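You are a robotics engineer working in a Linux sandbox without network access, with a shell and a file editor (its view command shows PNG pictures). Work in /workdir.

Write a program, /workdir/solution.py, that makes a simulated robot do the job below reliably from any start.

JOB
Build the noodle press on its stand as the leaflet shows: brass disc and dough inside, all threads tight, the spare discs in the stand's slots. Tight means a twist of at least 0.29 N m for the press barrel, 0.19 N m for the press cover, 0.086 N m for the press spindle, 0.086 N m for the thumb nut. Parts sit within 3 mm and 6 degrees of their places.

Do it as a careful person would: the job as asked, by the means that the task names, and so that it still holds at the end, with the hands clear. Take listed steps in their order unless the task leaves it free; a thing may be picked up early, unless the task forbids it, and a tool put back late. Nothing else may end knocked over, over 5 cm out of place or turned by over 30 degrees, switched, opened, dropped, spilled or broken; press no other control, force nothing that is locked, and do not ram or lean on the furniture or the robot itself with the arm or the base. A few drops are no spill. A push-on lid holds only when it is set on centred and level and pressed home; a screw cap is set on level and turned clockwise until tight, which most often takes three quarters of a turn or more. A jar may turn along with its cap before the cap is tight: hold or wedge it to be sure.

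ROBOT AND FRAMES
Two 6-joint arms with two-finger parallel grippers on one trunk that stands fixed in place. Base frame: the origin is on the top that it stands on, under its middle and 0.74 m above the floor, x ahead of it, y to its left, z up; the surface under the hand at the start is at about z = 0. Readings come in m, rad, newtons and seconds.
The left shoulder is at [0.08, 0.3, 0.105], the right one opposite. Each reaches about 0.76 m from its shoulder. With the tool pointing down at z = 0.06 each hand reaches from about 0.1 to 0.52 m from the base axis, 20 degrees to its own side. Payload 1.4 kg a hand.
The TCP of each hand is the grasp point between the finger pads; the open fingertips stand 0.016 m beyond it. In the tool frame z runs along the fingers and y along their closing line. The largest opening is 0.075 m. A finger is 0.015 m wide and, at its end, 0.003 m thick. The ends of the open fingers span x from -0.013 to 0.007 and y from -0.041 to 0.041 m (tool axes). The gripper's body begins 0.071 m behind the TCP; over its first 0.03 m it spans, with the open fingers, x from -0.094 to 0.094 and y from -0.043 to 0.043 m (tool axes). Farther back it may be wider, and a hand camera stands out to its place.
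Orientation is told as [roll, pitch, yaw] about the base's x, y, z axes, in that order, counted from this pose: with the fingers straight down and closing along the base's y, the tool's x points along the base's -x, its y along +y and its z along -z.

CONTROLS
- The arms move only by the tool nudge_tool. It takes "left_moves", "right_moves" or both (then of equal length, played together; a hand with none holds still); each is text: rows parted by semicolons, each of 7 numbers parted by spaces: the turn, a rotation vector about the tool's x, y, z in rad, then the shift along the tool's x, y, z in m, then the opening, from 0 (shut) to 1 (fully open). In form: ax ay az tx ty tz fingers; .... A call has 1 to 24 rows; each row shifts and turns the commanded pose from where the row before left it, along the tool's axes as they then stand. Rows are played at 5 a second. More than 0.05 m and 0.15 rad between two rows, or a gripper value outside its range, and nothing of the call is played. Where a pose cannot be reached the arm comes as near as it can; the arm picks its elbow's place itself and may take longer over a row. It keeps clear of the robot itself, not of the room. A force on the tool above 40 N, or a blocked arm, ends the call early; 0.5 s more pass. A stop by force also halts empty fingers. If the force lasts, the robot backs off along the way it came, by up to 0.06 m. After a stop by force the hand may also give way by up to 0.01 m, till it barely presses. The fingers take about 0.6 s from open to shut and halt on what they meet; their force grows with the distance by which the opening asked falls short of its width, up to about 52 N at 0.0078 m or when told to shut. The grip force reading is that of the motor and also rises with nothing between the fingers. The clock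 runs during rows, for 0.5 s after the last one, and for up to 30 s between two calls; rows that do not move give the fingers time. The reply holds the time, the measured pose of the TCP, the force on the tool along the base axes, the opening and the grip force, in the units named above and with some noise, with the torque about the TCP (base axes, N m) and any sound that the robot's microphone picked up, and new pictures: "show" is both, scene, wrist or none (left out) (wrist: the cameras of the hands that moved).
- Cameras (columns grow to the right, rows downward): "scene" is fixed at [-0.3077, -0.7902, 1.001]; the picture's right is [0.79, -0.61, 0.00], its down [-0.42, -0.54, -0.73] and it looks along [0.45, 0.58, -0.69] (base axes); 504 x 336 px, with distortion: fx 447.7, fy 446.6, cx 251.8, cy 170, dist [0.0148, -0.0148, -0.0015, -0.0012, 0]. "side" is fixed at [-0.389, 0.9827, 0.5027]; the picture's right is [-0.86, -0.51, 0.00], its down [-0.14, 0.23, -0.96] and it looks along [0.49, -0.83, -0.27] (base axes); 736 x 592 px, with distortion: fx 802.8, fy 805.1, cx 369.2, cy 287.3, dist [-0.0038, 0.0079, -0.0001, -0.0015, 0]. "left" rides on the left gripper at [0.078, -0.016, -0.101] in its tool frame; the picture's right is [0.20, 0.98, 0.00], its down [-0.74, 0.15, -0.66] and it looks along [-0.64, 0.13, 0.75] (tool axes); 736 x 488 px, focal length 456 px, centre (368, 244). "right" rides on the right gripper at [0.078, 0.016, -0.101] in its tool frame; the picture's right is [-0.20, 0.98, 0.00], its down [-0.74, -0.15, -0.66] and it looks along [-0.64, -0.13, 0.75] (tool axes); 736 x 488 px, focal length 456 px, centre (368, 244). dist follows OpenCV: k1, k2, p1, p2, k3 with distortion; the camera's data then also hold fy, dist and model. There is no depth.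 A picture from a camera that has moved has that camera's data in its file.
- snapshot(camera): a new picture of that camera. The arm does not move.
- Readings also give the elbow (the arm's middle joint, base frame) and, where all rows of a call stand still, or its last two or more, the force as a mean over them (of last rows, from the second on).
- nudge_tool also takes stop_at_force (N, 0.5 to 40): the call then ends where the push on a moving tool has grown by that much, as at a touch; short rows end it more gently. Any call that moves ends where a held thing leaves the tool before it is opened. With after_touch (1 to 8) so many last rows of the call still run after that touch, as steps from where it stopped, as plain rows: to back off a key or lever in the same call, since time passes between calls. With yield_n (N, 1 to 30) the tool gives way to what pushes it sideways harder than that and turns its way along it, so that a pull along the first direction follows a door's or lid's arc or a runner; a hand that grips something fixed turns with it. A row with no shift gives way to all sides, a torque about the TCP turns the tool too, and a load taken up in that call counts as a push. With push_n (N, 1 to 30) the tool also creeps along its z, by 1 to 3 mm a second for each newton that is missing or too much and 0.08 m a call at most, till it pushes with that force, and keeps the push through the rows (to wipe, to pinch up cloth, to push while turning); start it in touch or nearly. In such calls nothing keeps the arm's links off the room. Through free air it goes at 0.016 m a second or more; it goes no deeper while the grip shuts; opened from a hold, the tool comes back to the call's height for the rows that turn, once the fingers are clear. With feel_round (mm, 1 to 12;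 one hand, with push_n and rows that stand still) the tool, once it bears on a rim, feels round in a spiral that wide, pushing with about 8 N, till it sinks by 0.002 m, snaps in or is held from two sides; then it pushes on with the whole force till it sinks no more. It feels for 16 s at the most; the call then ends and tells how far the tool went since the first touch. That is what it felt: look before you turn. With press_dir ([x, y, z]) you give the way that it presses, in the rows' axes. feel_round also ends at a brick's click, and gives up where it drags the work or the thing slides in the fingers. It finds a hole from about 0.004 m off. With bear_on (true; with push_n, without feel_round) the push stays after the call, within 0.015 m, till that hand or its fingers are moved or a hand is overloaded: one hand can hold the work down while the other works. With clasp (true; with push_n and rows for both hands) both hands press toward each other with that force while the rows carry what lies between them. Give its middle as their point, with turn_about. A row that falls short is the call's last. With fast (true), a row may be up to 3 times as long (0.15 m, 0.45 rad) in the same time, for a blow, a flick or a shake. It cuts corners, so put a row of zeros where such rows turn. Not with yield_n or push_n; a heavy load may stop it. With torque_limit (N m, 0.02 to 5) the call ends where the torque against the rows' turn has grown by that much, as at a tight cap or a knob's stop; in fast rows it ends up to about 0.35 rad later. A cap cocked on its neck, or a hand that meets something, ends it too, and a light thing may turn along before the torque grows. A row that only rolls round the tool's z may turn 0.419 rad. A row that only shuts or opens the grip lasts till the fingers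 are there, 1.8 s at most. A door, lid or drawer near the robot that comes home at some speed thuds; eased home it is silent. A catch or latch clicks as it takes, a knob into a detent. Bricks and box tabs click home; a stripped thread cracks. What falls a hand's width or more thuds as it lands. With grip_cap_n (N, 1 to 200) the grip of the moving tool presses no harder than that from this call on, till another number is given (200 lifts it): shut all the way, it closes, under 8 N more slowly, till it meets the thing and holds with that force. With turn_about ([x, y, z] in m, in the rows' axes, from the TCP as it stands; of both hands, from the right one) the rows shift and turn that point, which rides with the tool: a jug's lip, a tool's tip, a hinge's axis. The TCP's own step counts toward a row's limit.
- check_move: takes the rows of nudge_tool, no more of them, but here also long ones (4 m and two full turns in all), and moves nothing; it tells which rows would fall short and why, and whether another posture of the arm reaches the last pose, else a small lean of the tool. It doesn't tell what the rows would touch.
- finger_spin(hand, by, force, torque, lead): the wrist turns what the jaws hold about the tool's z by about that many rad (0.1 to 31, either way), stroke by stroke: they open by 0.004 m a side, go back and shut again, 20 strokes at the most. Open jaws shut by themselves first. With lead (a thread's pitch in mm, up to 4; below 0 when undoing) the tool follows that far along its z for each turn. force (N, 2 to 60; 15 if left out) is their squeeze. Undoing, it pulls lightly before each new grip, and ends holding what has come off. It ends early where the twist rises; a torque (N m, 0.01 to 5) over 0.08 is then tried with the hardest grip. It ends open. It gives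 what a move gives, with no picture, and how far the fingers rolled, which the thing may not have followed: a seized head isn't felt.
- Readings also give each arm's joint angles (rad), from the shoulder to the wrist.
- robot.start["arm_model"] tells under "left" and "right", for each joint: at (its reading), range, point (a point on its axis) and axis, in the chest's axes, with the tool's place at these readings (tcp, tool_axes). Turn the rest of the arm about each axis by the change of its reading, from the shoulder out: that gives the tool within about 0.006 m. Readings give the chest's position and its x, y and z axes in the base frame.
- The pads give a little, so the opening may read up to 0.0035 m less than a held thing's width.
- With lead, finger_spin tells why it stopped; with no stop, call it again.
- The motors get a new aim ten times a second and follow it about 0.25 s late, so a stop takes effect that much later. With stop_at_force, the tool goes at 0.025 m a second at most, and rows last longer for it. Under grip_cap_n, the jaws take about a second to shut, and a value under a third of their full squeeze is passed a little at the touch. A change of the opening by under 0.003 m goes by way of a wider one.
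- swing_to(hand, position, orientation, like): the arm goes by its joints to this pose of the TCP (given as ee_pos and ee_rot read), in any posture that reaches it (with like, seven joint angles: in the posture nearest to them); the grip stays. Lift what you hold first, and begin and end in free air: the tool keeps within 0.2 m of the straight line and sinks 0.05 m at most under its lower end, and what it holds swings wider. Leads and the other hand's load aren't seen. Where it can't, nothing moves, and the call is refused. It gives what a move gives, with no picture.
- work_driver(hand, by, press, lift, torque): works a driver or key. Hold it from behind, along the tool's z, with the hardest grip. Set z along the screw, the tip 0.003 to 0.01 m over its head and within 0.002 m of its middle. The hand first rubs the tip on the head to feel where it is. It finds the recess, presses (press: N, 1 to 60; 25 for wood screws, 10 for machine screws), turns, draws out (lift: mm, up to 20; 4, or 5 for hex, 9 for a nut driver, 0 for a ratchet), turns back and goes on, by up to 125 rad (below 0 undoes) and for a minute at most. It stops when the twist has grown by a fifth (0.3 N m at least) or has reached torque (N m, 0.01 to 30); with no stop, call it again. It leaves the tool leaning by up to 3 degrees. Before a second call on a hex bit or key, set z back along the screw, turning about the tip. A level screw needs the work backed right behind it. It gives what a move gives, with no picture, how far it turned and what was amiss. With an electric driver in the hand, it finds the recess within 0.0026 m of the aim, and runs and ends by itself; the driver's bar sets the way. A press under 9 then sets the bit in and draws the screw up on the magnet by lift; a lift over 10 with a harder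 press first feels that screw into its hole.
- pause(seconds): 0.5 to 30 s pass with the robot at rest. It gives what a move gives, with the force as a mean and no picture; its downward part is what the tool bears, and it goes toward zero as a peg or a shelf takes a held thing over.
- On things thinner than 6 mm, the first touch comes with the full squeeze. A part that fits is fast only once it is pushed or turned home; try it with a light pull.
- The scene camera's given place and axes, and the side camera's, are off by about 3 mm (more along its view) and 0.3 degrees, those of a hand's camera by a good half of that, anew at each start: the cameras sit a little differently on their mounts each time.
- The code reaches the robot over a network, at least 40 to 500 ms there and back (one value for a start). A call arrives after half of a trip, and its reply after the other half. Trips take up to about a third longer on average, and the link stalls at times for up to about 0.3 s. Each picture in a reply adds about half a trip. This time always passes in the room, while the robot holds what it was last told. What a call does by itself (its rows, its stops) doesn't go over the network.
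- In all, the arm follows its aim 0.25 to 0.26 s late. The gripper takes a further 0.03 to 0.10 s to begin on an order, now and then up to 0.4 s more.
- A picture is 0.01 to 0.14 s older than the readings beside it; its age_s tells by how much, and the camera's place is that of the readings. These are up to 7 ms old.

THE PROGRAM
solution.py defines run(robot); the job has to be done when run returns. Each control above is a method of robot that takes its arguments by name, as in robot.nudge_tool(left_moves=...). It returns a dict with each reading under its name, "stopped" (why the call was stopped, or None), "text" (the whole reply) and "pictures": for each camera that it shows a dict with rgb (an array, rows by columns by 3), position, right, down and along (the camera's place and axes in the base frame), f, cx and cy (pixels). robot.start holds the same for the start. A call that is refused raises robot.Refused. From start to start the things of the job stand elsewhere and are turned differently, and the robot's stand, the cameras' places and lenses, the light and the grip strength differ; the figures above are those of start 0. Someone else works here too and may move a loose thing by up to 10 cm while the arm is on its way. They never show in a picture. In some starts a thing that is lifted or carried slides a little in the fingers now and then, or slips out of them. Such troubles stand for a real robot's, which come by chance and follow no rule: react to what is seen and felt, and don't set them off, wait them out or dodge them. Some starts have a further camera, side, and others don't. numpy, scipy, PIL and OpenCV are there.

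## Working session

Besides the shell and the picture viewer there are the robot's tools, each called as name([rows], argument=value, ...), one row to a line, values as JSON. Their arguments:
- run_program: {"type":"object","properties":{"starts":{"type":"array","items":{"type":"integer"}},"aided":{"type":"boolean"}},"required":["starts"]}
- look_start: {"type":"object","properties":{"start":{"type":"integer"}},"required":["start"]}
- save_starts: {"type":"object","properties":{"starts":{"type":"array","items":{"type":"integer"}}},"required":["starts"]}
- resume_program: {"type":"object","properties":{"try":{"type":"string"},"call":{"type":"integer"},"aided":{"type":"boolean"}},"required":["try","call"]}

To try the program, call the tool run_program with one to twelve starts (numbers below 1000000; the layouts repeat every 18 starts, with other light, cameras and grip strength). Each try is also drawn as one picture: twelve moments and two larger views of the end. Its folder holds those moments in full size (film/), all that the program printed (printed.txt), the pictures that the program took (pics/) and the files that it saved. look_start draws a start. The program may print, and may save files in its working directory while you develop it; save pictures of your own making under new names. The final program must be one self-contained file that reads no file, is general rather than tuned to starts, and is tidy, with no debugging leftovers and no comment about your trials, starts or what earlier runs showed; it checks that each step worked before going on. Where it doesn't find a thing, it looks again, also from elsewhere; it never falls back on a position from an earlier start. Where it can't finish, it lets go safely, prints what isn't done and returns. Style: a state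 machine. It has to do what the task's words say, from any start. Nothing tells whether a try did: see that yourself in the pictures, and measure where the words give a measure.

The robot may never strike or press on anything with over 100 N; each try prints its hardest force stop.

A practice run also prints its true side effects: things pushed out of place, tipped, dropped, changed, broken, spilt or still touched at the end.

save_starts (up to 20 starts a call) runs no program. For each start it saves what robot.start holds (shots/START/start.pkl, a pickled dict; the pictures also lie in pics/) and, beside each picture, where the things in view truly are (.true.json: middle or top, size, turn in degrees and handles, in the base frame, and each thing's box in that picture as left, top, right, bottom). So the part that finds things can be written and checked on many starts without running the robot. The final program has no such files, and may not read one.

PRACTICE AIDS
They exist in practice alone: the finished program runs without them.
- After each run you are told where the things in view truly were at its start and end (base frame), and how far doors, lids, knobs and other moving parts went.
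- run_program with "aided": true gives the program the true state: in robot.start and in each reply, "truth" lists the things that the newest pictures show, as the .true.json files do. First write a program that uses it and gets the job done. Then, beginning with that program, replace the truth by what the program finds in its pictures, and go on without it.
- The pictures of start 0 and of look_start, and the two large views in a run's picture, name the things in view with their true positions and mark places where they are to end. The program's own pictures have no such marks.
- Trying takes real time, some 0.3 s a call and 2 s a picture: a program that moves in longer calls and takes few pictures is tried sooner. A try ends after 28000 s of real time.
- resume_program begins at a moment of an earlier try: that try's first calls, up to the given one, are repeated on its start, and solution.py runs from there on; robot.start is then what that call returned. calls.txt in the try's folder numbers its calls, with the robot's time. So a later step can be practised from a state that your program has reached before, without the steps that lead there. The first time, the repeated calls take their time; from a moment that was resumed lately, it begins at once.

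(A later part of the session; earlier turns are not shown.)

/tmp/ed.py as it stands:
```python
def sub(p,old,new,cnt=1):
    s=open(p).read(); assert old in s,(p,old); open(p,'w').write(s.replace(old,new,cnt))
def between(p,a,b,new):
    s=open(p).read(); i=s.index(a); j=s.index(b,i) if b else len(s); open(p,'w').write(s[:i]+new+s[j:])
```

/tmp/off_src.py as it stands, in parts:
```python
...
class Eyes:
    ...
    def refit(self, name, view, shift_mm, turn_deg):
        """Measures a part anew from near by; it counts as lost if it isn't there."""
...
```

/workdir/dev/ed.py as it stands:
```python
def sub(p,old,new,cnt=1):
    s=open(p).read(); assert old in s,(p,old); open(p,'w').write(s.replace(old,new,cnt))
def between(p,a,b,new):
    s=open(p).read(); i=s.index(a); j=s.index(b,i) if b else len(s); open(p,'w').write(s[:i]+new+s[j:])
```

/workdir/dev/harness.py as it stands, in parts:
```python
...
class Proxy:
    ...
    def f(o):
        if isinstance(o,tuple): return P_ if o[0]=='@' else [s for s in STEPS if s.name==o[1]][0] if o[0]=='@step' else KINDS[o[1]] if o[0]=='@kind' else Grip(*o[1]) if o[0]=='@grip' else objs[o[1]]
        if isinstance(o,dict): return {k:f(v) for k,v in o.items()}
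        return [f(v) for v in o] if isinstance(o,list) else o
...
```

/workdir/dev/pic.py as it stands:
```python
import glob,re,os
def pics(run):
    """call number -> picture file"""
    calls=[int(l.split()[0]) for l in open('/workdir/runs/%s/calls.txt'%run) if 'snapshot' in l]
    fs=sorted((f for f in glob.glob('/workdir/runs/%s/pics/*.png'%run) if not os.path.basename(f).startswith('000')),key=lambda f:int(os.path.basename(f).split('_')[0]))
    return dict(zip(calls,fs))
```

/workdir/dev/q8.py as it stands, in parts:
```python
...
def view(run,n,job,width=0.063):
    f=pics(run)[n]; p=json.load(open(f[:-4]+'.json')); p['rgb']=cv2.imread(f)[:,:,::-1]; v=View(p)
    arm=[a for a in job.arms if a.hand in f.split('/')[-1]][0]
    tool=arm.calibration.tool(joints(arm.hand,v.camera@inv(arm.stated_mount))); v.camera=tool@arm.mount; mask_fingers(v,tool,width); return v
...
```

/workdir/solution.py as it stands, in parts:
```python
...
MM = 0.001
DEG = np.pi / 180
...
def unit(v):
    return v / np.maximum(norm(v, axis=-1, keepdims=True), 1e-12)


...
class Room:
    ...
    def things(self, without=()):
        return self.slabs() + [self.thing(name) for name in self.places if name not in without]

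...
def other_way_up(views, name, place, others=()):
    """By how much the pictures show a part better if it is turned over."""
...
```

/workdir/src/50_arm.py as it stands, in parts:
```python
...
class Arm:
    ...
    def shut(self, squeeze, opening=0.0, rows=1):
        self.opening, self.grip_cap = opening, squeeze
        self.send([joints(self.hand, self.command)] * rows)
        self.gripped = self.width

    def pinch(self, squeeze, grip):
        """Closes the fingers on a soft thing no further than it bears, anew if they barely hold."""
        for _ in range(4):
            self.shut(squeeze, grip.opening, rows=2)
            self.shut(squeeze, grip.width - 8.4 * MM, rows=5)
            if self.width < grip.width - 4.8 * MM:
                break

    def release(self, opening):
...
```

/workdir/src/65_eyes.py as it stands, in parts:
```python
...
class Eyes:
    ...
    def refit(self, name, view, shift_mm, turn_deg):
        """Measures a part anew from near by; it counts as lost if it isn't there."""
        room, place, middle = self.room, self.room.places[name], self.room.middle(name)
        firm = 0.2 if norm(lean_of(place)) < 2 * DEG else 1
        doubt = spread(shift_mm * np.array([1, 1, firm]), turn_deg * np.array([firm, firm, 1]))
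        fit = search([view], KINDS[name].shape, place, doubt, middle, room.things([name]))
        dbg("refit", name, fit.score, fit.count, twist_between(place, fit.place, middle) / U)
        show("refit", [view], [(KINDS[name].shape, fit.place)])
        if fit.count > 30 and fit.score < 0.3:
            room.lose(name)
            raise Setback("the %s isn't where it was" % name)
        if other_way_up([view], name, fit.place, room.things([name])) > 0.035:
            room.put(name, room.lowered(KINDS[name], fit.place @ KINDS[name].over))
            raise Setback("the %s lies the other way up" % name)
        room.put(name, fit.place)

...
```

```bash
cd /workdir && cat src/60_find.py | sed -n 25,135p; grep "other way" runs/037_start169/printed.txt; python3 - <<'EOF'
import cv2,glob,numpy as np
F=[f for s,lo,hi in((220,415,440),(225,779,815)) for f in sorted(glob.glob('runs/060_start%d/d*refit.jpg'%s)) if lo<=int(f.split('/')[-1][1:5])<=hi]
print(F); I=[cv2.imread(f) for f in F][:10]; I+=[I[0]*0]*(10-len(I))
cv2.imwrite('v/a.png',np.vstack([np.hstack(I[:5]),np.hstack(I[5:])]))
EOF
```

```text
             SPINDLE: tipped([84], 24),
             HANDLE: list(about(Z, np.arange(0, 180, 10) * DEG)),
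             NUT: tipped([0], 1),
             **{name: tipped([0], 1) + tipped([30], 6) for name in (BRASS, *SPARES)}}


def all_attitudes(name):
    """The ways in which a part may lie, the likeliest first. ATTITUDES has the common ones."""
    low = tipped([0, 180], 1) + tipped([18, 38], 6)
    if KINDS[name].shape is DISC:
        return low + tipped([55], 8)
    if name == SPINDLE:
        return tipped([84, 73, 95, 106], 48)
    if name == HANDLE:
        leans = [*about(Y, np.array([0, 12, -12, 25, -25, 42, -42]) * DEG), about(X, np.pi / 2)]
        return [turn @ lean for lean in leans for turn in ATTITUDES[HANDLE]]
    turns = ATTITUDES[RING] if name == RING else [np.eye(4)]
    return [lean @ turn for lean in low + tipped([90], 12) + tipped([135], 8) for turn in turns]


def best_views(views, points, count):
    """The views that show the most of these points from near by."""
    worth = np.array([view.sees(points).mean() / norm(view.eye - points.mean(0)) for view in views])
    return [views[i] for i in np.argsort(-worth)[:count] if worth[i] > 0.5]


def best_spot(views, room, kind, attitude, spots, slack):
    """How well the pictures show a part in this attitude at the best of these spots, and where."""
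    places = room.resting(kind, attitude, spots)
    centre = places[len(places) // 2]
    rates = rate_moves(views, kind.shape, centre, places @ inv(centre), slack, 70, PARALLEL)
    return rates.max(), places[rates.argmax()]


def best_first(found):
    return [place for _, place in sorted(found, key=lambda pair: -pair[0])]


def bore_shows(view, place):
    """1 if the nut shows a dark bore in an even face, -1 if not, and 0 if that side is averted."""
    rings = apply(place, np.c_[np.r_[circle(3), circle(17)], np.zeros(80)])
    bore, face = view.lab[view.index(view.project(rings))][:, 0].reshape(2, -1)
    contrast = np.median(face - bore) - 2.5 * np.median(np.abs(face - np.median(face))) - 5
    return np.sign(contrast) * (unit(place[:3, 3] - view.eye) @ place[:3, 2] > 0.45)


def other_way_up(views, name, place, others=()):
    """By how much the pictures show a part better if it is turned over."""
    kind, gain, count = KINDS[name], 0, 40
    for view in views if name in (RING, PISTON, COVER, NUT) else []:
        for sign, guess in ((-2, place), (2, place @ kind.over)):
            fit = search([view], kind.shape, guess, spread(2.5, 1.5), apply(guess, kind.middle),
                         others, 3, 600)
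            fit.score += 0.25 * bore_shows(view, fit.place) if name == NUT else 0
            gain, count = gain + sign * fit.evidence, count + fit.count
    return gain / count


def barrel_top(place, room):
    """The barrel's ends look alike. Its top is taken to point the way it last did, or at first
    upward or outward, until the other end fails to take the ring's thread."""
    last, middle = room.lost.get(BARREL), apply(place, KINDS[BARREL].middle)
    top = 2 * Z + unit(middle - room.stand[:3, 3]) if last is None else last[:3, 2]
    return place if place[:3, 2] @ top > 0 else place @ KINDS[BARREL].over


def settle(views, room, name, spot):
    """The pose of a part near a spot, however it may lie there."""
    kind, spots = KINDS[name], spot * [1, 1, 0] + grid(12 * MM, 3 * MM)
    found = [best_spot(views, room, kind, attitude, spots, 3) for attitude in all_attitudes(name)]
    slots = [slot for slot in room.slots(name) if norm(slot[:3, 3] - spot) < 0.015]
    places = [Fit(views, kind.shape, place, spread(4, 6), (8, 5, 4), (), spot).place
              for place in [found[0][1], *best_first(found[1:])[:7], *slots]]
    evidence = [sum(Fit([view], kind.shape, place, spread(1.5, 0.5), (4, 3), (), spot).evidence
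                    for view in views) for place in places]
    place = places[np.argmax(evidence)]
    if other_way_up(views, name, place) > 0.02 * place[2, 2]:
        place = search(views, kind.shape, place @ kind.over, spread(3, 3), spot, slack=3).place
    return barrel_top(place, room) if name == BARREL else place


def credit(views, room, name, place):
    """How well the pictures show a part there; less if little of it shows, or nothing bears it."""
    shape = KINDS[name].shape
    shown = max(view.sees(view.contour(shape, place)[0]).mean() for view in views)
    borne = 1 if room.bears(name, place) else 0.7
    dbg("   candidate", rate_place(views, shape, place, 3) * min(shown / 0.6, 1) * borne, apply(place, KINDS[name].middle) / MM, tilt(place) / DEG, borne)
    return rate_place(views, shape, place, 3) * min(shown / 0.6, 1) * borne


def sighting(views, room, name, tiles, attitudes):
    """How well the pictures show a part within these square patches of ground, and its pose."""
    kind, spots, settled = KINDS[name], [], [(0.0, None)]
    found = [(rate_place(views, kind.shape, slot, 4) + 0.1, slot) for slot in room.slots(name)]
    for tile in tiles:
        patch = tile + grid(TILE / 2, 5 * MM)
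        near = best_views(views, patch[::5] + 0.02 * Z, 5)
        found += [best_spot(near, room, kind, attitude, patch, 4) for attitude in attitudes if near]
    for place in best_first(found):
        spot = apply(place, kind.middle)
        if (len(spots) < 6 and all(norm(spot - other) > 0.02 for other in spots)
                and room.clearance(name, spot) > min(3 * MM, kind.middle[2] / 2)):
            spots.append(spot)
            near = best_views(views, apply(place, kind.corners), 5)
            if near:
                place = settle(near, room, name, spot)
                settled.append((credit(near, room, name, place), place))
    rate, place = max(settled, key=lambda pair: pair[0])
    slight = 8 if name in (RING, COVER, DOUGH, PISTON, NUT) else 4
    if rate and name != SPINDLE and norm(lean_of(place)) < slight * DEG:
        place = room.levelled(kind, place)
Setback in pick: the press cover lies the other way up
['runs/060_start220/d0415_045_refit.jpg', 'runs/060_start220/d0417_046_refit.jpg', 'runs/060_start220/d0424_047_refit.jpg', 'runs/060_start220/d0430_048_refit.jpg', 'runs/060_start220/d0432_049_refit.jpg', 'runs/060_start225/d0779_075_refit.jpg', 'runs/060_start225/d0781_076_refit.jpg', 'runs/060_start225/d0788_077_refit.jpg', 'runs/060_start225/d0794_078_refit.jpg', 'runs/060_start225/d0796_079_refit.jpg', 'runs/060_start225/d0803_080_refit.jpg']
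```

View /workdir/v/a.png

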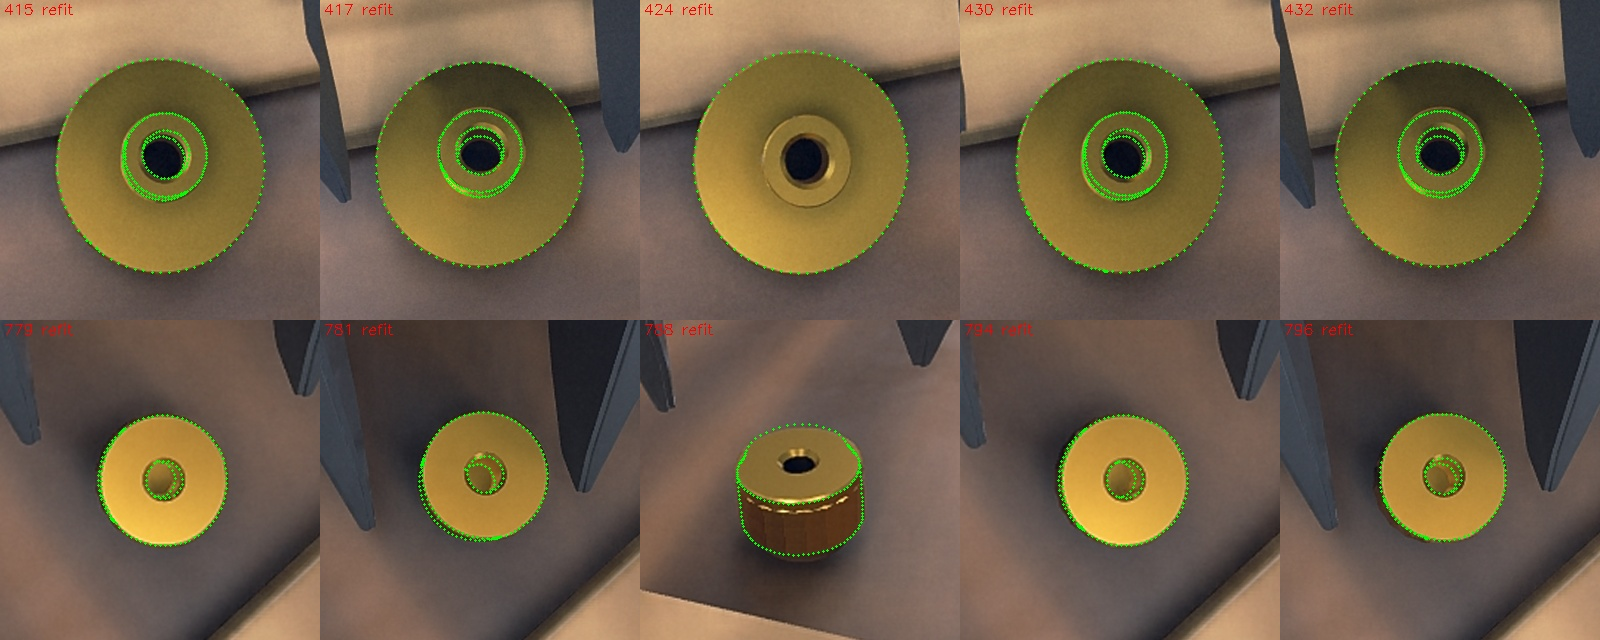

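```bash
cd /workdir/dev && python3 - <<'EOF'
from ed import *
sub('../src/65_eyes.py','''        if other_way_up([view], name, fit.place, room.things([name])) > 0.035:
''','''        end_on = abs(unit(middle - view.eye) @ fit.place[:3, 2]) > np.cos(14 * DEG)
        if not end_on and other_way_up([view], name, fit.place, room.things([name])) > 0.035:
''')
sub('../src/50_arm.py','''        """Closes the fingers on a soft thing no further than it bears, anew if they barely hold."""
        for _ in range(4):
            self.shut(squeeze, grip.opening, rows=2)
            self.shut(squeeze, grip.width - 8.4 * MM, rows=5)
            if self.width < grip.width - 4.8 * MM:
                break
''','''        """Closes the fingers on a soft thing no further than it bears, anew if they barely hold it.
        As they settle, the robot may take the thing for lost."""
        for _ in range(4):
            self.shut(squeeze, grip.opening, rows=2)
            for rows in (5, 3):
                with suppress(Setback):
                    self.shut(squeeze, grip.width - 8.4 * MM, rows)
            if self.width < grip.width - 4.8 * MM:
                break
        self.gripped = self.width
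''')
EOF
cd .. && python3 build.py && wc solution.py
```

```text
2326 lines
unused local contour eye
  2324  13140 111928 solution.py
```

run_program(starts=[226,227,229,232,236,231,239,230])

```text
start 226: the program ran to its end; ended at 1416 s after 1000 calls; force stops 0; side effects: none; picture: runs/061_start226/film.png
truly, at the start (base frame, m): six-sided ring middle [0.177, -0.237, 0.008], turned -73.0 degrees; brass disc middle [0.35, 0.015, 0.021], turned -90.0 degrees; steel disc middle [0.251, -0.18, 0.035], turned 180.0 degrees; copper disc middle [0.251, -0.12, 0.035], turned 180.0 degrees; black disc middle [0.251, -0.15, 0.035], turned 180.0 degrees; dough roll middle [0.157, -0.016, 0.028], turned 27.0 degrees; piston middle [0.289, 0.173, 0.012], turned -153.0 degrees; cross handle middle [0.295, -0.405, 0.025], turned 0.0 degrees; press barrel middle [0.177, 0.088, 0.043], turned -25.0 degrees; press cover middle [0.25, -0.011, 0.025], turned -58.0 degrees; press spindle middle [0.425, -0.405, 0.064], turned -90.0 degrees; thumb nut middle [0.398, -0.34, 0.022], turned 141.0 degrees; egg pakoda middle [0.368, 0.321, 0.025], turned 160.0 degrees; egg pakoda middle [0.444, 0.321, 0.025], turned -60.0 degrees; platter middle [0.45, 0.36, 0.006], turned -90.0 degrees; egg pakoda middle [0.368, 0.399, 0.025], turned 90.0 degrees
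truly, at the end (base frame, m): six-sided ring middle [0.379, -0.125, 0.046], turned -94.0 degrees; brass disc middle [0.379, -0.125, 0.042], turned -109.0 degrees; steel disc middle [0.378, -0.192, 0.061], turned 180.0 degrees; copper disc middle [0.38, -0.222, 0.061], turned 180.0 degrees; black disc middle [0.379, -0.253, 0.061], turned 180.0 degrees; dough roll middle [0.378, -0.127, 0.071], turned -14.0 degrees; piston middle [0.379, -0.126, 0.11], turned 163.0 degrees; cross handle middle [0.38, -0.125, 0.209], turned 35.0 degrees; press barrel middle [0.379, -0.125, 0.085], turned 134.0 degrees; press cover middle [0.379, -0.125, 0.13], turned 134.0 degrees; press spindle middle [0.379, -0.125, 0.174], turned -56.0 degrees; thumb nut middle [0.379, -0.125, 0.224], turned -157.0 degrees; egg pakoda middle [0.368, 0.321, 0.025], turned 160.0 degrees; egg pakoda middle [0.368, 0.399, 0.025], turned 90.0 degrees; press stand middle [0.379, -0.17, 0.031], turned -90.0 degrees; egg pakoda middle [0.444, 0.321, 0.025], turned -60.0 degrees
The press is built.

start 227: the program ran to its end; ended at 1714 s after 1126 calls; force stops 0; side effects: none; picture: runs/061_start227/film.png
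truly, at the start (base frame, m): six-sided ring middle [0.162, -0.003, 0.008], turned -85.0 degrees; brass disc middle [0.35, 0.115, 0.021], turned -90.0 degrees; steel disc middle [0.251, -0.08, 0.035], turned -180.0 degrees; copper disc middle [0.251, -0.02, 0.035], turned -180.0 degrees; black disc middle [0.251, -0.05, 0.035], turned -180.0 degrees; dough roll middle [0.186, 0.143, 0.028], turned -178.0 degrees; piston middle [0.22, 0.225, 0.024], turned -143.0 degrees; cross handle middle [0.295, -0.305, 0.025], turned 0.0 degrees; press barrel middle [0.331, 0.189, 0.055], turned 23.0 degrees; press cover middle [0.161, -0.082, 0.013], turned 160.0 degrees; press spindle middle [0.425, -0.305, 0.064], turned -90.0 degrees; thumb nut middle [0.238, -0.166, 0.022], turned 49.0 degrees; egg pakoda middle [0.368, 0.421, 0.025], turned 160.0 degrees; egg pakoda middle [0.444, 0.421, 0.025], turned -60.0 degrees; red chutney pot middle [0.528, 0.421, 0.026], turned -90.0 degrees; platter middle [0.45, 0.46, 0.006], turned -90.0 degrees
truly, at the end (base frame, m): six-sided ring middle [0.38, -0.025, 0.046], turned -95.0 degrees; steel disc middle [0.379, -0.092, 0.061], turned 178.0 degrees; copper disc middle [0.377, -0.123, 0.061], turned 179.0 degrees; black disc middle [0.378, -0.152, 0.061], turned 178.0 degrees; dough roll middle [0.38, -0.027, 0.071], turned 151.0 degrees; piston middle [0.38, -0.025, 0.11], turned -176.0 degrees; cross handle middle [0.38, -0.025, 0.209], turned 25.0 degrees; press barrel middle [0.38, -0.025, 0.085], turned -146.0 degrees; press cover middle [0.38, -0.025, 0.13], turned 22.0 degrees; press spindle middle [0.38, -0.025, 0.174], turned -64.0 degrees; thumb nut middle [0.38, -0.025, 0.224], turned 76.0 degrees; egg pakoda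 middle [0.368, 0.421, 0.025], turned 160.0 degrees; egg pakoda middle [0.444, 0.421, 0.025], turned -60.0 degrees; egg pakoda middle [0.368, 0.499, 0.025], turned 90.0 degrees; platter middle [0.45, 0.46, 0.006], turned -90.0 degrees; press stand middle [0.379, -0.07, 0.031], turned -91.0 degrees
Setback in pick: the thumb nut isn't where it was
The press is built.

start 229: the program ran to its end; ended at 1568 s after 1066 calls; force stops 0; side effects: none; picture: runs/061_start229/film.png
truly, at the start (base frame, m): six-sided ring middle [0.335, 0.144, 0.02], turned -41.0 degrees; brass disc middle [0.35, 0.065, 0.021], turned -90.0 degrees; steel disc middle [0.251, -0.13, 0.035], turned 180.0 degrees; copper disc middle [0.251, -0.07, 0.035], turned 180.0 degrees; black disc middle [0.251, -0.1, 0.035], turned 180.0 degrees; dough roll middle [0.231, -0.03, 0.04], turned 37.0 degrees; piston middle [0.227, 0.151, 0.024], turned -64.0 degrees; cross handle middle [0.295, -0.355, 0.025], turned 0.0 degrees; press barrel middle [0.155, 0.08, 0.043], turned -75.0 degrees; press cover middle [0.413, -0.298, 0.025], turned 10.0 degrees; press spindle middle [0.425, -0.355, 0.064], turned -90.0 degrees; thumb nut middle [0.433, -0.416, 0.01], turned -61.0 degrees; egg pakoda middle [0.368, 0.371, 0.025], turned 160.0 degrees; egg pakoda middle [0.444, 0.371, 0.025], turned -60.0 degrees; platter middle [0.45, 0.41, 0.006], turned -90.0 degrees; red chutney pot middle [0.528, 0.371, 0.026], turned -90.0 degrees
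truly, at the end (base frame, m): six-sided ring middle [0.38, -0.075, 0.046], turned -94.0 degrees; brass disc middle [0.381, -0.076, 0.042], turned -110.0 degrees; steel disc middle [0.379, -0.141, 0.061], turned 179.0 degrees; copper disc middle [0.38, -0.172, 0.061], turned 179.0 degrees; black disc middle [0.378, -0.201, 0.061], turned -180.0 degrees; dough roll middle [0.379, -0.075, 0.071], turned 2.0 degrees; piston middle [0.381, -0.074, 0.11], turned -106.0 degrees; cross handle middle [0.38, -0.075, 0.209], turned 30.0 degrees; press barrel middle [0.38, -0.075, 0.085], turned 91.0 degrees; press cover middle [0.38, -0.075, 0.13], turned -28.0 degrees; press spindle middle [0.38, -0.075, 0.174], turned -55.0 degrees; thumb nut middle [0.38, -0.075, 0.224], turned 82.0 degrees; egg pakoda middle [0.368, 0.371, 0.025], turned 160.0 degrees; egg pakoda middle [0.444, 0.371, 0.025], turned -60.0 degrees; egg pakoda middle [0.368, 0.449, 0.025], turned 90.0 degrees; press stand middle [0.38, -0.12, 0.031], turned -91.0 degrees
Setback in insert: the cross handle doesn't go in
The press is built.

start 232: the program ran to its end; ended at 1696 s after 1084 calls; force stops 0; side effects: none; picture: runs/061_start232/film.png
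truly, at the start (base frame, m): six-sided ring middle [0.253, -0.227, 0.02], turned -47.0 degrees; brass disc middle [0.35, 0.065, 0.021], turned -90.0 degrees; steel disc middle [0.251, -0.13, 0.035], turned -180.0 degrees; copper disc middle [0.251, -0.07, 0.035], turned -180.0 degrees; black disc middle [0.251, -0.1, 0.035], turned -180.0 degrees; dough roll middle [0.449, 0.037, 0.04], turned 120.0 degrees; piston middle [0.166, 0.13, 0.012], turned -61.0 degrees; cross handle middle [0.295, -0.355, 0.025], turned 0.0 degrees; press barrel middle [0.433, 0.117, 0.055], turned -134.0 degrees; press cover middle [0.155, -0.09, 0.013], turned -95.0 degrees; press spindle middle [0.425, -0.355, 0.064], turned -90.0 degrees; thumb nut middle [0.458, -0.293, 0.022], turned -110.0 degrees; egg pakoda middle [0.368, 0.371, 0.025], turned 160.0 degrees; egg pakoda middle [0.444, 0.371, 0.025], turned -60.0 degrees; platter middle [0.45, 0.41, 0.006], turned -90.0 degrees; red chutney pot middle [0.528, 0.371, 0.026], turned -90.0 degrees
truly, at the end (base frame, m): six-sided ring middle [0.38, -0.075, 0.046], turned -34.0 degrees; brass disc middle [0.38, -0.075, 0.042], turned -110.0 degrees; steel disc middle [0.379, -0.141, 0.061], turned -180.0 degrees; copper disc middle [0.378, -0.172, 0.061], turned 180.0 degrees; black disc middle [0.379, -0.201, 0.061], turned 180.0 degrees; dough roll middle [0.379, -0.076, 0.071], turned 121.0 degrees; piston middle [0.38, -0.075, 0.11], turned -107.0 degrees; cross handle middle [0.38, -0.074, 0.209], turned 25.0 degrees; press barrel middle [0.38, -0.075, 0.085], turned 36.0 degrees; press cover middle [0.38, -0.075, 0.13], turned 163.0 degrees; press spindle middle [0.38, -0.075, 0.174], turned -65.0 degrees; thumb nut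 middle [0.38, -0.075, 0.224], turned -61.0 degrees; egg pakoda middle [0.368, 0.371, 0.025], turned 160.0 degrees; egg pakoda middle [0.444, 0.371, 0.025], turned -60.0 degrees; egg pakoda middle [0.368, 0.449, 0.025], turned 90.0 degrees; press stand middle [0.379, -0.12, 0.031], turned -91.0 degrees
The press is built.

start 236: the program ran to its end; ended at 1739 s after 1133 calls; force stops 0; side effects: none; picture: runs/061_start236/film.png
truly, at the start (base frame, m): six-sided ring middle [0.184, 0.2, 0.015], turned -94.0 degrees; brass disc middle [0.35, 0.115, 0.021], turned -90.0 degrees; steel disc middle [0.251, -0.08, 0.035], turned 180.0 degrees; copper disc middle [0.251, -0.02, 0.035], turned 180.0 degrees; black disc middle [0.251, -0.05, 0.035], turned 180.0 degrees; dough roll middle [0.162, 0.038, 0.019], turned -93.0 degrees; piston middle [0.279, 0.092, 0.024], turned -27.0 degrees; cross handle middle [0.295, -0.305, 0.025], turned 0.0 degrees; press barrel middle [0.251, 0.295, 0.043], turned -42.0 degrees; press cover middle [0.158, -0.124, 0.013], turned -123.0 degrees; press spindle middle [0.425, -0.305, 0.064], turned -90.0 degrees; thumb nut middle [0.387, -0.255, 0.022], turned 178.0 degrees; egg pakoda middle [0.368, 0.421, 0.025], turned 160.0 degrees; egg pakoda middle [0.444, 0.421, 0.025], turned -60.0 degrees; platter middle [0.45, 0.46, 0.006], turned -90.0 degrees; egg pakoda middle [0.368, 0.499, 0.025], turned 90.0 degrees
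truly, at the end (base frame, m): six-sided ring middle [0.379, -0.025, 0.046], turned -155.0 degrees; brass disc middle [0.38, -0.025, 0.042], turned -110.0 degrees; steel disc middle [0.378, -0.092, 0.061], turned 179.0 degrees; copper disc middle [0.379, -0.122, 0.061], turned 179.0 degrees; black disc middle [0.378, -0.152, 0.061], turned 179.0 degrees; dough roll middle [0.381, -0.025, 0.071], turned -125.0 degrees; piston middle [0.379, -0.025, 0.11], turned -43.0 degrees; cross handle middle [0.379, -0.025, 0.209], turned 23.0 degrees; press barrel middle [0.379, -0.025, 0.085], turned 89.0 degrees; press cover middle [0.379, -0.025, 0.13], turned 131.0 degrees; press spindle middle [0.379, -0.025, 0.174], turned -56.0 degrees; thumb nut middle [0.379, -0.025, 0.224], turned -121.0 degrees; egg pakoda middle [0.368, 0.421, 0.025], turned 160.0 degrees; egg pakoda middle [0.444, 0.421, 0.025], turned -60.0 degrees; egg pakoda middle [0.368, 0.499, 0.025], turned 90.0 degrees; platter middle [0.45, 0.46, 0.006], turned -90.0 degrees
The press is built.

start 231: the program ran to its end; ended at 1916 s after 1198 calls; force stops 0; side effects: none; picture: runs/061_start231/film.png
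truly, at the start (base frame, m): six-sided ring middle [0.262, 0.015, 0.02], turned -90.0 degrees; brass disc middle [0.35, 0.015, 0.021], turned -90.0 degrees; steel disc middle [0.251, -0.18, 0.035], turned -180.0 degrees; copper disc middle [0.251, -0.12, 0.035], turned -180.0 degrees; black disc middle [0.251, -0.15, 0.035], turned -180.0 degrees; dough roll middle [0.166, -0.06, 0.018], turned -91.0 degrees; cross handle middle [0.295, -0.405, 0.025], turned 0.0 degrees; press barrel middle [0.232, 0.095, 0.055], turned 81.0 degrees; press cover middle [0.177, -0.363, 0.013], turned -34.0 degrees; press spindle middle [0.425, -0.405, 0.064], turned -90.0 degrees; thumb nut middle [0.37, -0.359, 0.022], turned -94.0 degrees; egg pakoda middle [0.368, 0.321, 0.025], turned 160.0 degrees; egg pakoda middle [0.444, 0.321, 0.025], turned -60.0 degrees; platter middle [0.45, 0.36, 0.006], turned -90.0 degrees; egg pakoda middle [0.368, 0.399, 0.025], turned 90.0 degrees; egg pakoda middle [0.444, 0.399, 0.025], turned -130.0 degrees
truly, at the end (base frame, m): six-sided ring middle [0.381, -0.124, 0.046], turned -94.0 degrees; steel disc middle [0.381, -0.191, 0.061], turned 0.0 degrees; copper disc middle [0.379, -0.221, 0.061], turned 0.0 degrees; black disc middle [0.378, -0.251, 0.061], turned 180.0 degrees; dough roll middle [0.38, -0.124, 0.071], turned 4.0 degrees; cross handle middle [0.38, -0.124, 0.209], turned 121.0 degrees; press barrel middle [0.381, -0.124, 0.085], turned -105.0 degrees; press cover middle [0.381, -0.124, 0.129], turned 55.0 degrees; press spindle middle [0.381, -0.124, 0.174], turned -50.0 degrees; thumb nut middle [0.381, -0.124, 0.224], turned -27.0 degrees; egg pakoda middle [0.368, 0.321, 0.025], turned 160.0 degrees; press stand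 middle [0.38, -0.169, 0.031], turned -91.0 degrees; egg pakoda middle [0.444, 0.321, 0.025], turned -60.0 degrees; bamboo parts board middle [0.34, -0.15, 0.02], turned -90.0 degrees; platter middle [0.45, 0.36, 0.006], turned -90.0 degrees; red chutney pot middle [0.528, 0.321, 0.026], turned -90.0 degrees
Setback in pick: the press cover isn't where it was
The press is built.

start 239: the program ran to its end; ended at 2114 s after 1220 calls; force stops 0; side effects: none; picture: runs/061_start239/film.png
truly, at the start (base frame, m): six-sided ring middle [0.171, 0.206, 0.008], turned 45.0 degrees; brass disc middle [0.35, 0.165, 0.021], turned -90.0 degrees; steel disc middle [0.251, -0.03, 0.035], turned 180.0 degrees; copper disc middle [0.251, 0.03, 0.035], turned 180.0 degrees; black disc middle [0.251, 0.0, 0.035], turned 180.0 degrees; dough roll middle [0.267, 0.112, 0.04], turned 144.0 degrees; piston middle [0.423, 0.35, 0.012], turned 149.0 degrees; cross handle middle [0.295, -0.255, 0.025], turned 0.0 degrees; press barrel middle [0.315, 0.379, 0.024], turned -175.0 degrees; press cover middle [0.499, -0.271, 0.013], turned -77.0 degrees; press spindle middle [0.425, -0.255, 0.064], turned -90.0 degrees; thumb nut middle [0.164, 0.001, 0.01], turned -176.0 degrees; egg pakoda middle [0.368, 0.471, 0.025], turned 160.0 degrees; egg pakoda middle [0.444, 0.471, 0.025], turned -60.0 degrees; red chutney pot middle [0.528, 0.471, 0.026], turned -90.0 degrees; platter middle [0.45, 0.51, 0.006], turned -90.0 degrees
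truly, at the end (base frame, m): six-sided ring middle [0.38, 0.025, 0.046], turned -35.0 degrees; brass disc middle [0.381, 0.025, 0.042], turned -109.0 degrees; steel disc middle [0.38, -0.042, 0.061], turned 0.0 degrees; copper disc middle [0.38, -0.071, 0.061], turned 180.0 degrees; black disc middle [0.379, -0.101, 0.061], turned 180.0 degrees; dough roll middle [0.38, 0.026, 0.071], turned 128.0 degrees; piston middle [0.38, 0.025, 0.11], turned 103.0 degrees; cross handle middle [0.381, 0.025, 0.209], turned 93.0 degrees; press barrel middle [0.38, 0.025, 0.085], turned -164.0 degrees; press cover middle [0.38, 0.025, 0.13], turned 170.0 degrees; press spindle middle [0.38, 0.025, 0.174], turned -84.0 degrees; thumb nut middle [0.38, 0.025, 0.224], turned -150.0 degrees; egg pakoda middle [0.368, 0.471, 0.025], turned 160.0 degrees; egg pakoda middle [0.444, 0.471, 0.025], turned -60.0 degrees; egg pakoda middle [0.368, 0.549, 0.025], turned 90.0 degrees; platter middle [0.45, 0.51, 0.006], turned -90.0 degrees
Setback in carry: stopped in row 8 (left hand): the held thing left the tool; the commanded pose is now the measured one
Setback in insert: a pose is out of reach
The press is built.

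start 230: the program ran to its end; ended at 1582 s after 932 calls; force stops 0; side effects: none; picture: runs/061_start230/film.png
truly, at the start (base frame, m): six-sided ring middle [0.27, 0.04, 0.02], turned 60.0 degrees; brass disc middle [0.35, 0.115, 0.021], turned -90.0 degrees; steel disc middle [0.251, -0.08, 0.035], turned -180.0 degrees; copper disc middle [0.251, -0.02, 0.035], turned -180.0 degrees; black disc middle [0.251, -0.05, 0.035], turned -180.0 degrees; dough roll middle [0.279, 0.128, 0.04], turned 58.0 degrees; piston middle [0.236, 0.3, 0.012], turned -156.0 degrees; cross handle middle [0.295, -0.305, 0.025], turned 0.0 degrees; press barrel middle [0.276, 0.318, 0.024], turned 177.0 degrees; press cover middle [0.446, -0.388, 0.013], turned -115.0 degrees; press spindle middle [0.425, -0.305, 0.064], turned -90.0 degrees; thumb nut middle [0.182, -0.012, 0.01], turned 134.0 degrees; egg pakoda middle [0.368, 0.421, 0.025], turned 160.0 degrees; egg pakoda middle [0.444, 0.421, 0.025], turned -60.0 degrees; platter middle [0.45, 0.46, 0.006], turned -90.0 degrees; egg pakoda middle [0.444, 0.499, 0.025], turned -130.0 degrees
truly, at the end (base frame, m): six-sided ring middle [0.379, -0.025, 0.046], turned 85.0 degrees; brass disc middle [0.38, -0.024, 0.042], turned -110.0 degrees; steel disc middle [0.251, -0.08, 0.035], turned 180.0 degrees; copper disc middle [0.251, -0.02, 0.035], turned 180.0 degrees; black disc middle [0.251, -0.05, 0.035], turned 180.0 degrees; dough roll middle [0.379, -0.025, 0.071], turned 48.0 degrees; piston middle [0.38, -0.025, 0.11], turned -142.0 degrees; cross handle middle [0.128, 0.052, 0.005], turned 80.0 degrees; press barrel middle [0.379, -0.025, 0.085], turned -81.0 degrees; press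 cover middle [0.379, -0.025, 0.13], turned -113.0 degrees; press spindle middle [0.379, -0.025, 0.174], turned -69.0 degrees; thumb nut middle [0.182, -0.012, 0.01], turned 134.0 degrees; egg pakoda middle [0.368, 0.421, 0.025], turned 160.0 degrees; egg pakoda middle [0.444, 0.421, 0.025], turned -60.0 degrees; egg pakoda middle [0.368, 0.499, 0.025], turned 90.0 degrees; platter middle [0.45, 0.46, 0.006], turned -90.0 degrees
Setback in pick: the cross handle isn't where it was
Setback in pick: the cross handle isn't where it was
Setback in pick: the cross handle isn't where it was
Setback in pick: the cross handle isn't where it was
Setback in pick: the cross handle isn't where it was
Setback in pick: the cross handle isn't where it was
Setback in pick: the cross handle isn't where it was
Setback in pick: the cross handle isn't where it was
Setback in pick: the cross handle isn't where it was
Not done: cross handle, thumb nut, steel disc, copper disc, black disc
```

```bash
cd /workdir/dev && cat pv.py && ls ../runs/061_start230/pics | grep png | wc -l && ls ../runs/061_start230/pics | grep png | tail -75 | tr '\n' ' '
```

```text
# pv.py run cols scale n n n : contact sheet of the program's pictures (flipped)
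import sys,cv2,numpy as np
from pic import pics
P=pics(sys.argv[1]); cols=int(sys.argv[2]); s=float(sys.argv[3]); ims=[]
for a in sys.argv[4:]:
    for n in ([k for k in P if int(a.split('-')[0])<=k<=int(a.split('-')[1])] if '-' in a else [int(a)]):
        im=cv2.resize(cv2.imread(P[n])[::-1,::-1],(int(736*s),int(488*s)),interpolation=cv2.INTER_AREA); cv2.putText(im,'%d %s'%(n,P[n].split('_')[-1][0]),(3,14),0,0.5,(0,0,255),2); ims.append(im)
ims+=[0*ims[0]]*(-len(ims)%cols); cv2.imwrite('/workdir/v/a.png',np.vstack([np.hstack(ims[i:i+cols]) for i in range(0,len(ims),cols)]))
209
688_right.png 689_left.png 692_right.png 695_right.png 698_right.png 704_right.png 707_right.png 713_right.png 720_right.png 723_right.png 736_right.png 740_right.png 742_right.png 747_right.png 751_right.png 754_right.png 759_left.png 762_left.png 765_left.png 772_right.png 774_right.png 779_right.png 782_right.png 785_right.png 790_left.png 793_left.png 796_left.png 803_right.png 808_right.png 811_right.png 814_right.png 819_left.png 822_left.png 825_left.png 832_right.png 834_right.png 839_right.png 842_right.png 845_right.png 850_left.png 853_left.png 856_left.png 863_right.png 868_right.png 871_right.png 874_right.png 879_left.png 882_left.png 885_left.png 892_right.png 894_right.png 899_right.png 902_right.png 905_right.png 910_left.png 913_left.png 916_left.png 923_right.png 925_right.png 930_right.png 933_right.png 936_right.png 941_left.png 944_left.png 947_left.png 953_right.png 955_right.png 961_right.png 964_right.png 967_right.png 972_left.png 975_left.png 978_left.png 984_right.png 986_right.png 
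```

```bash
cd /workdir/dev && python3 pv.py 061_start230 4 0.55 704-803
```

```text
(no output)
```

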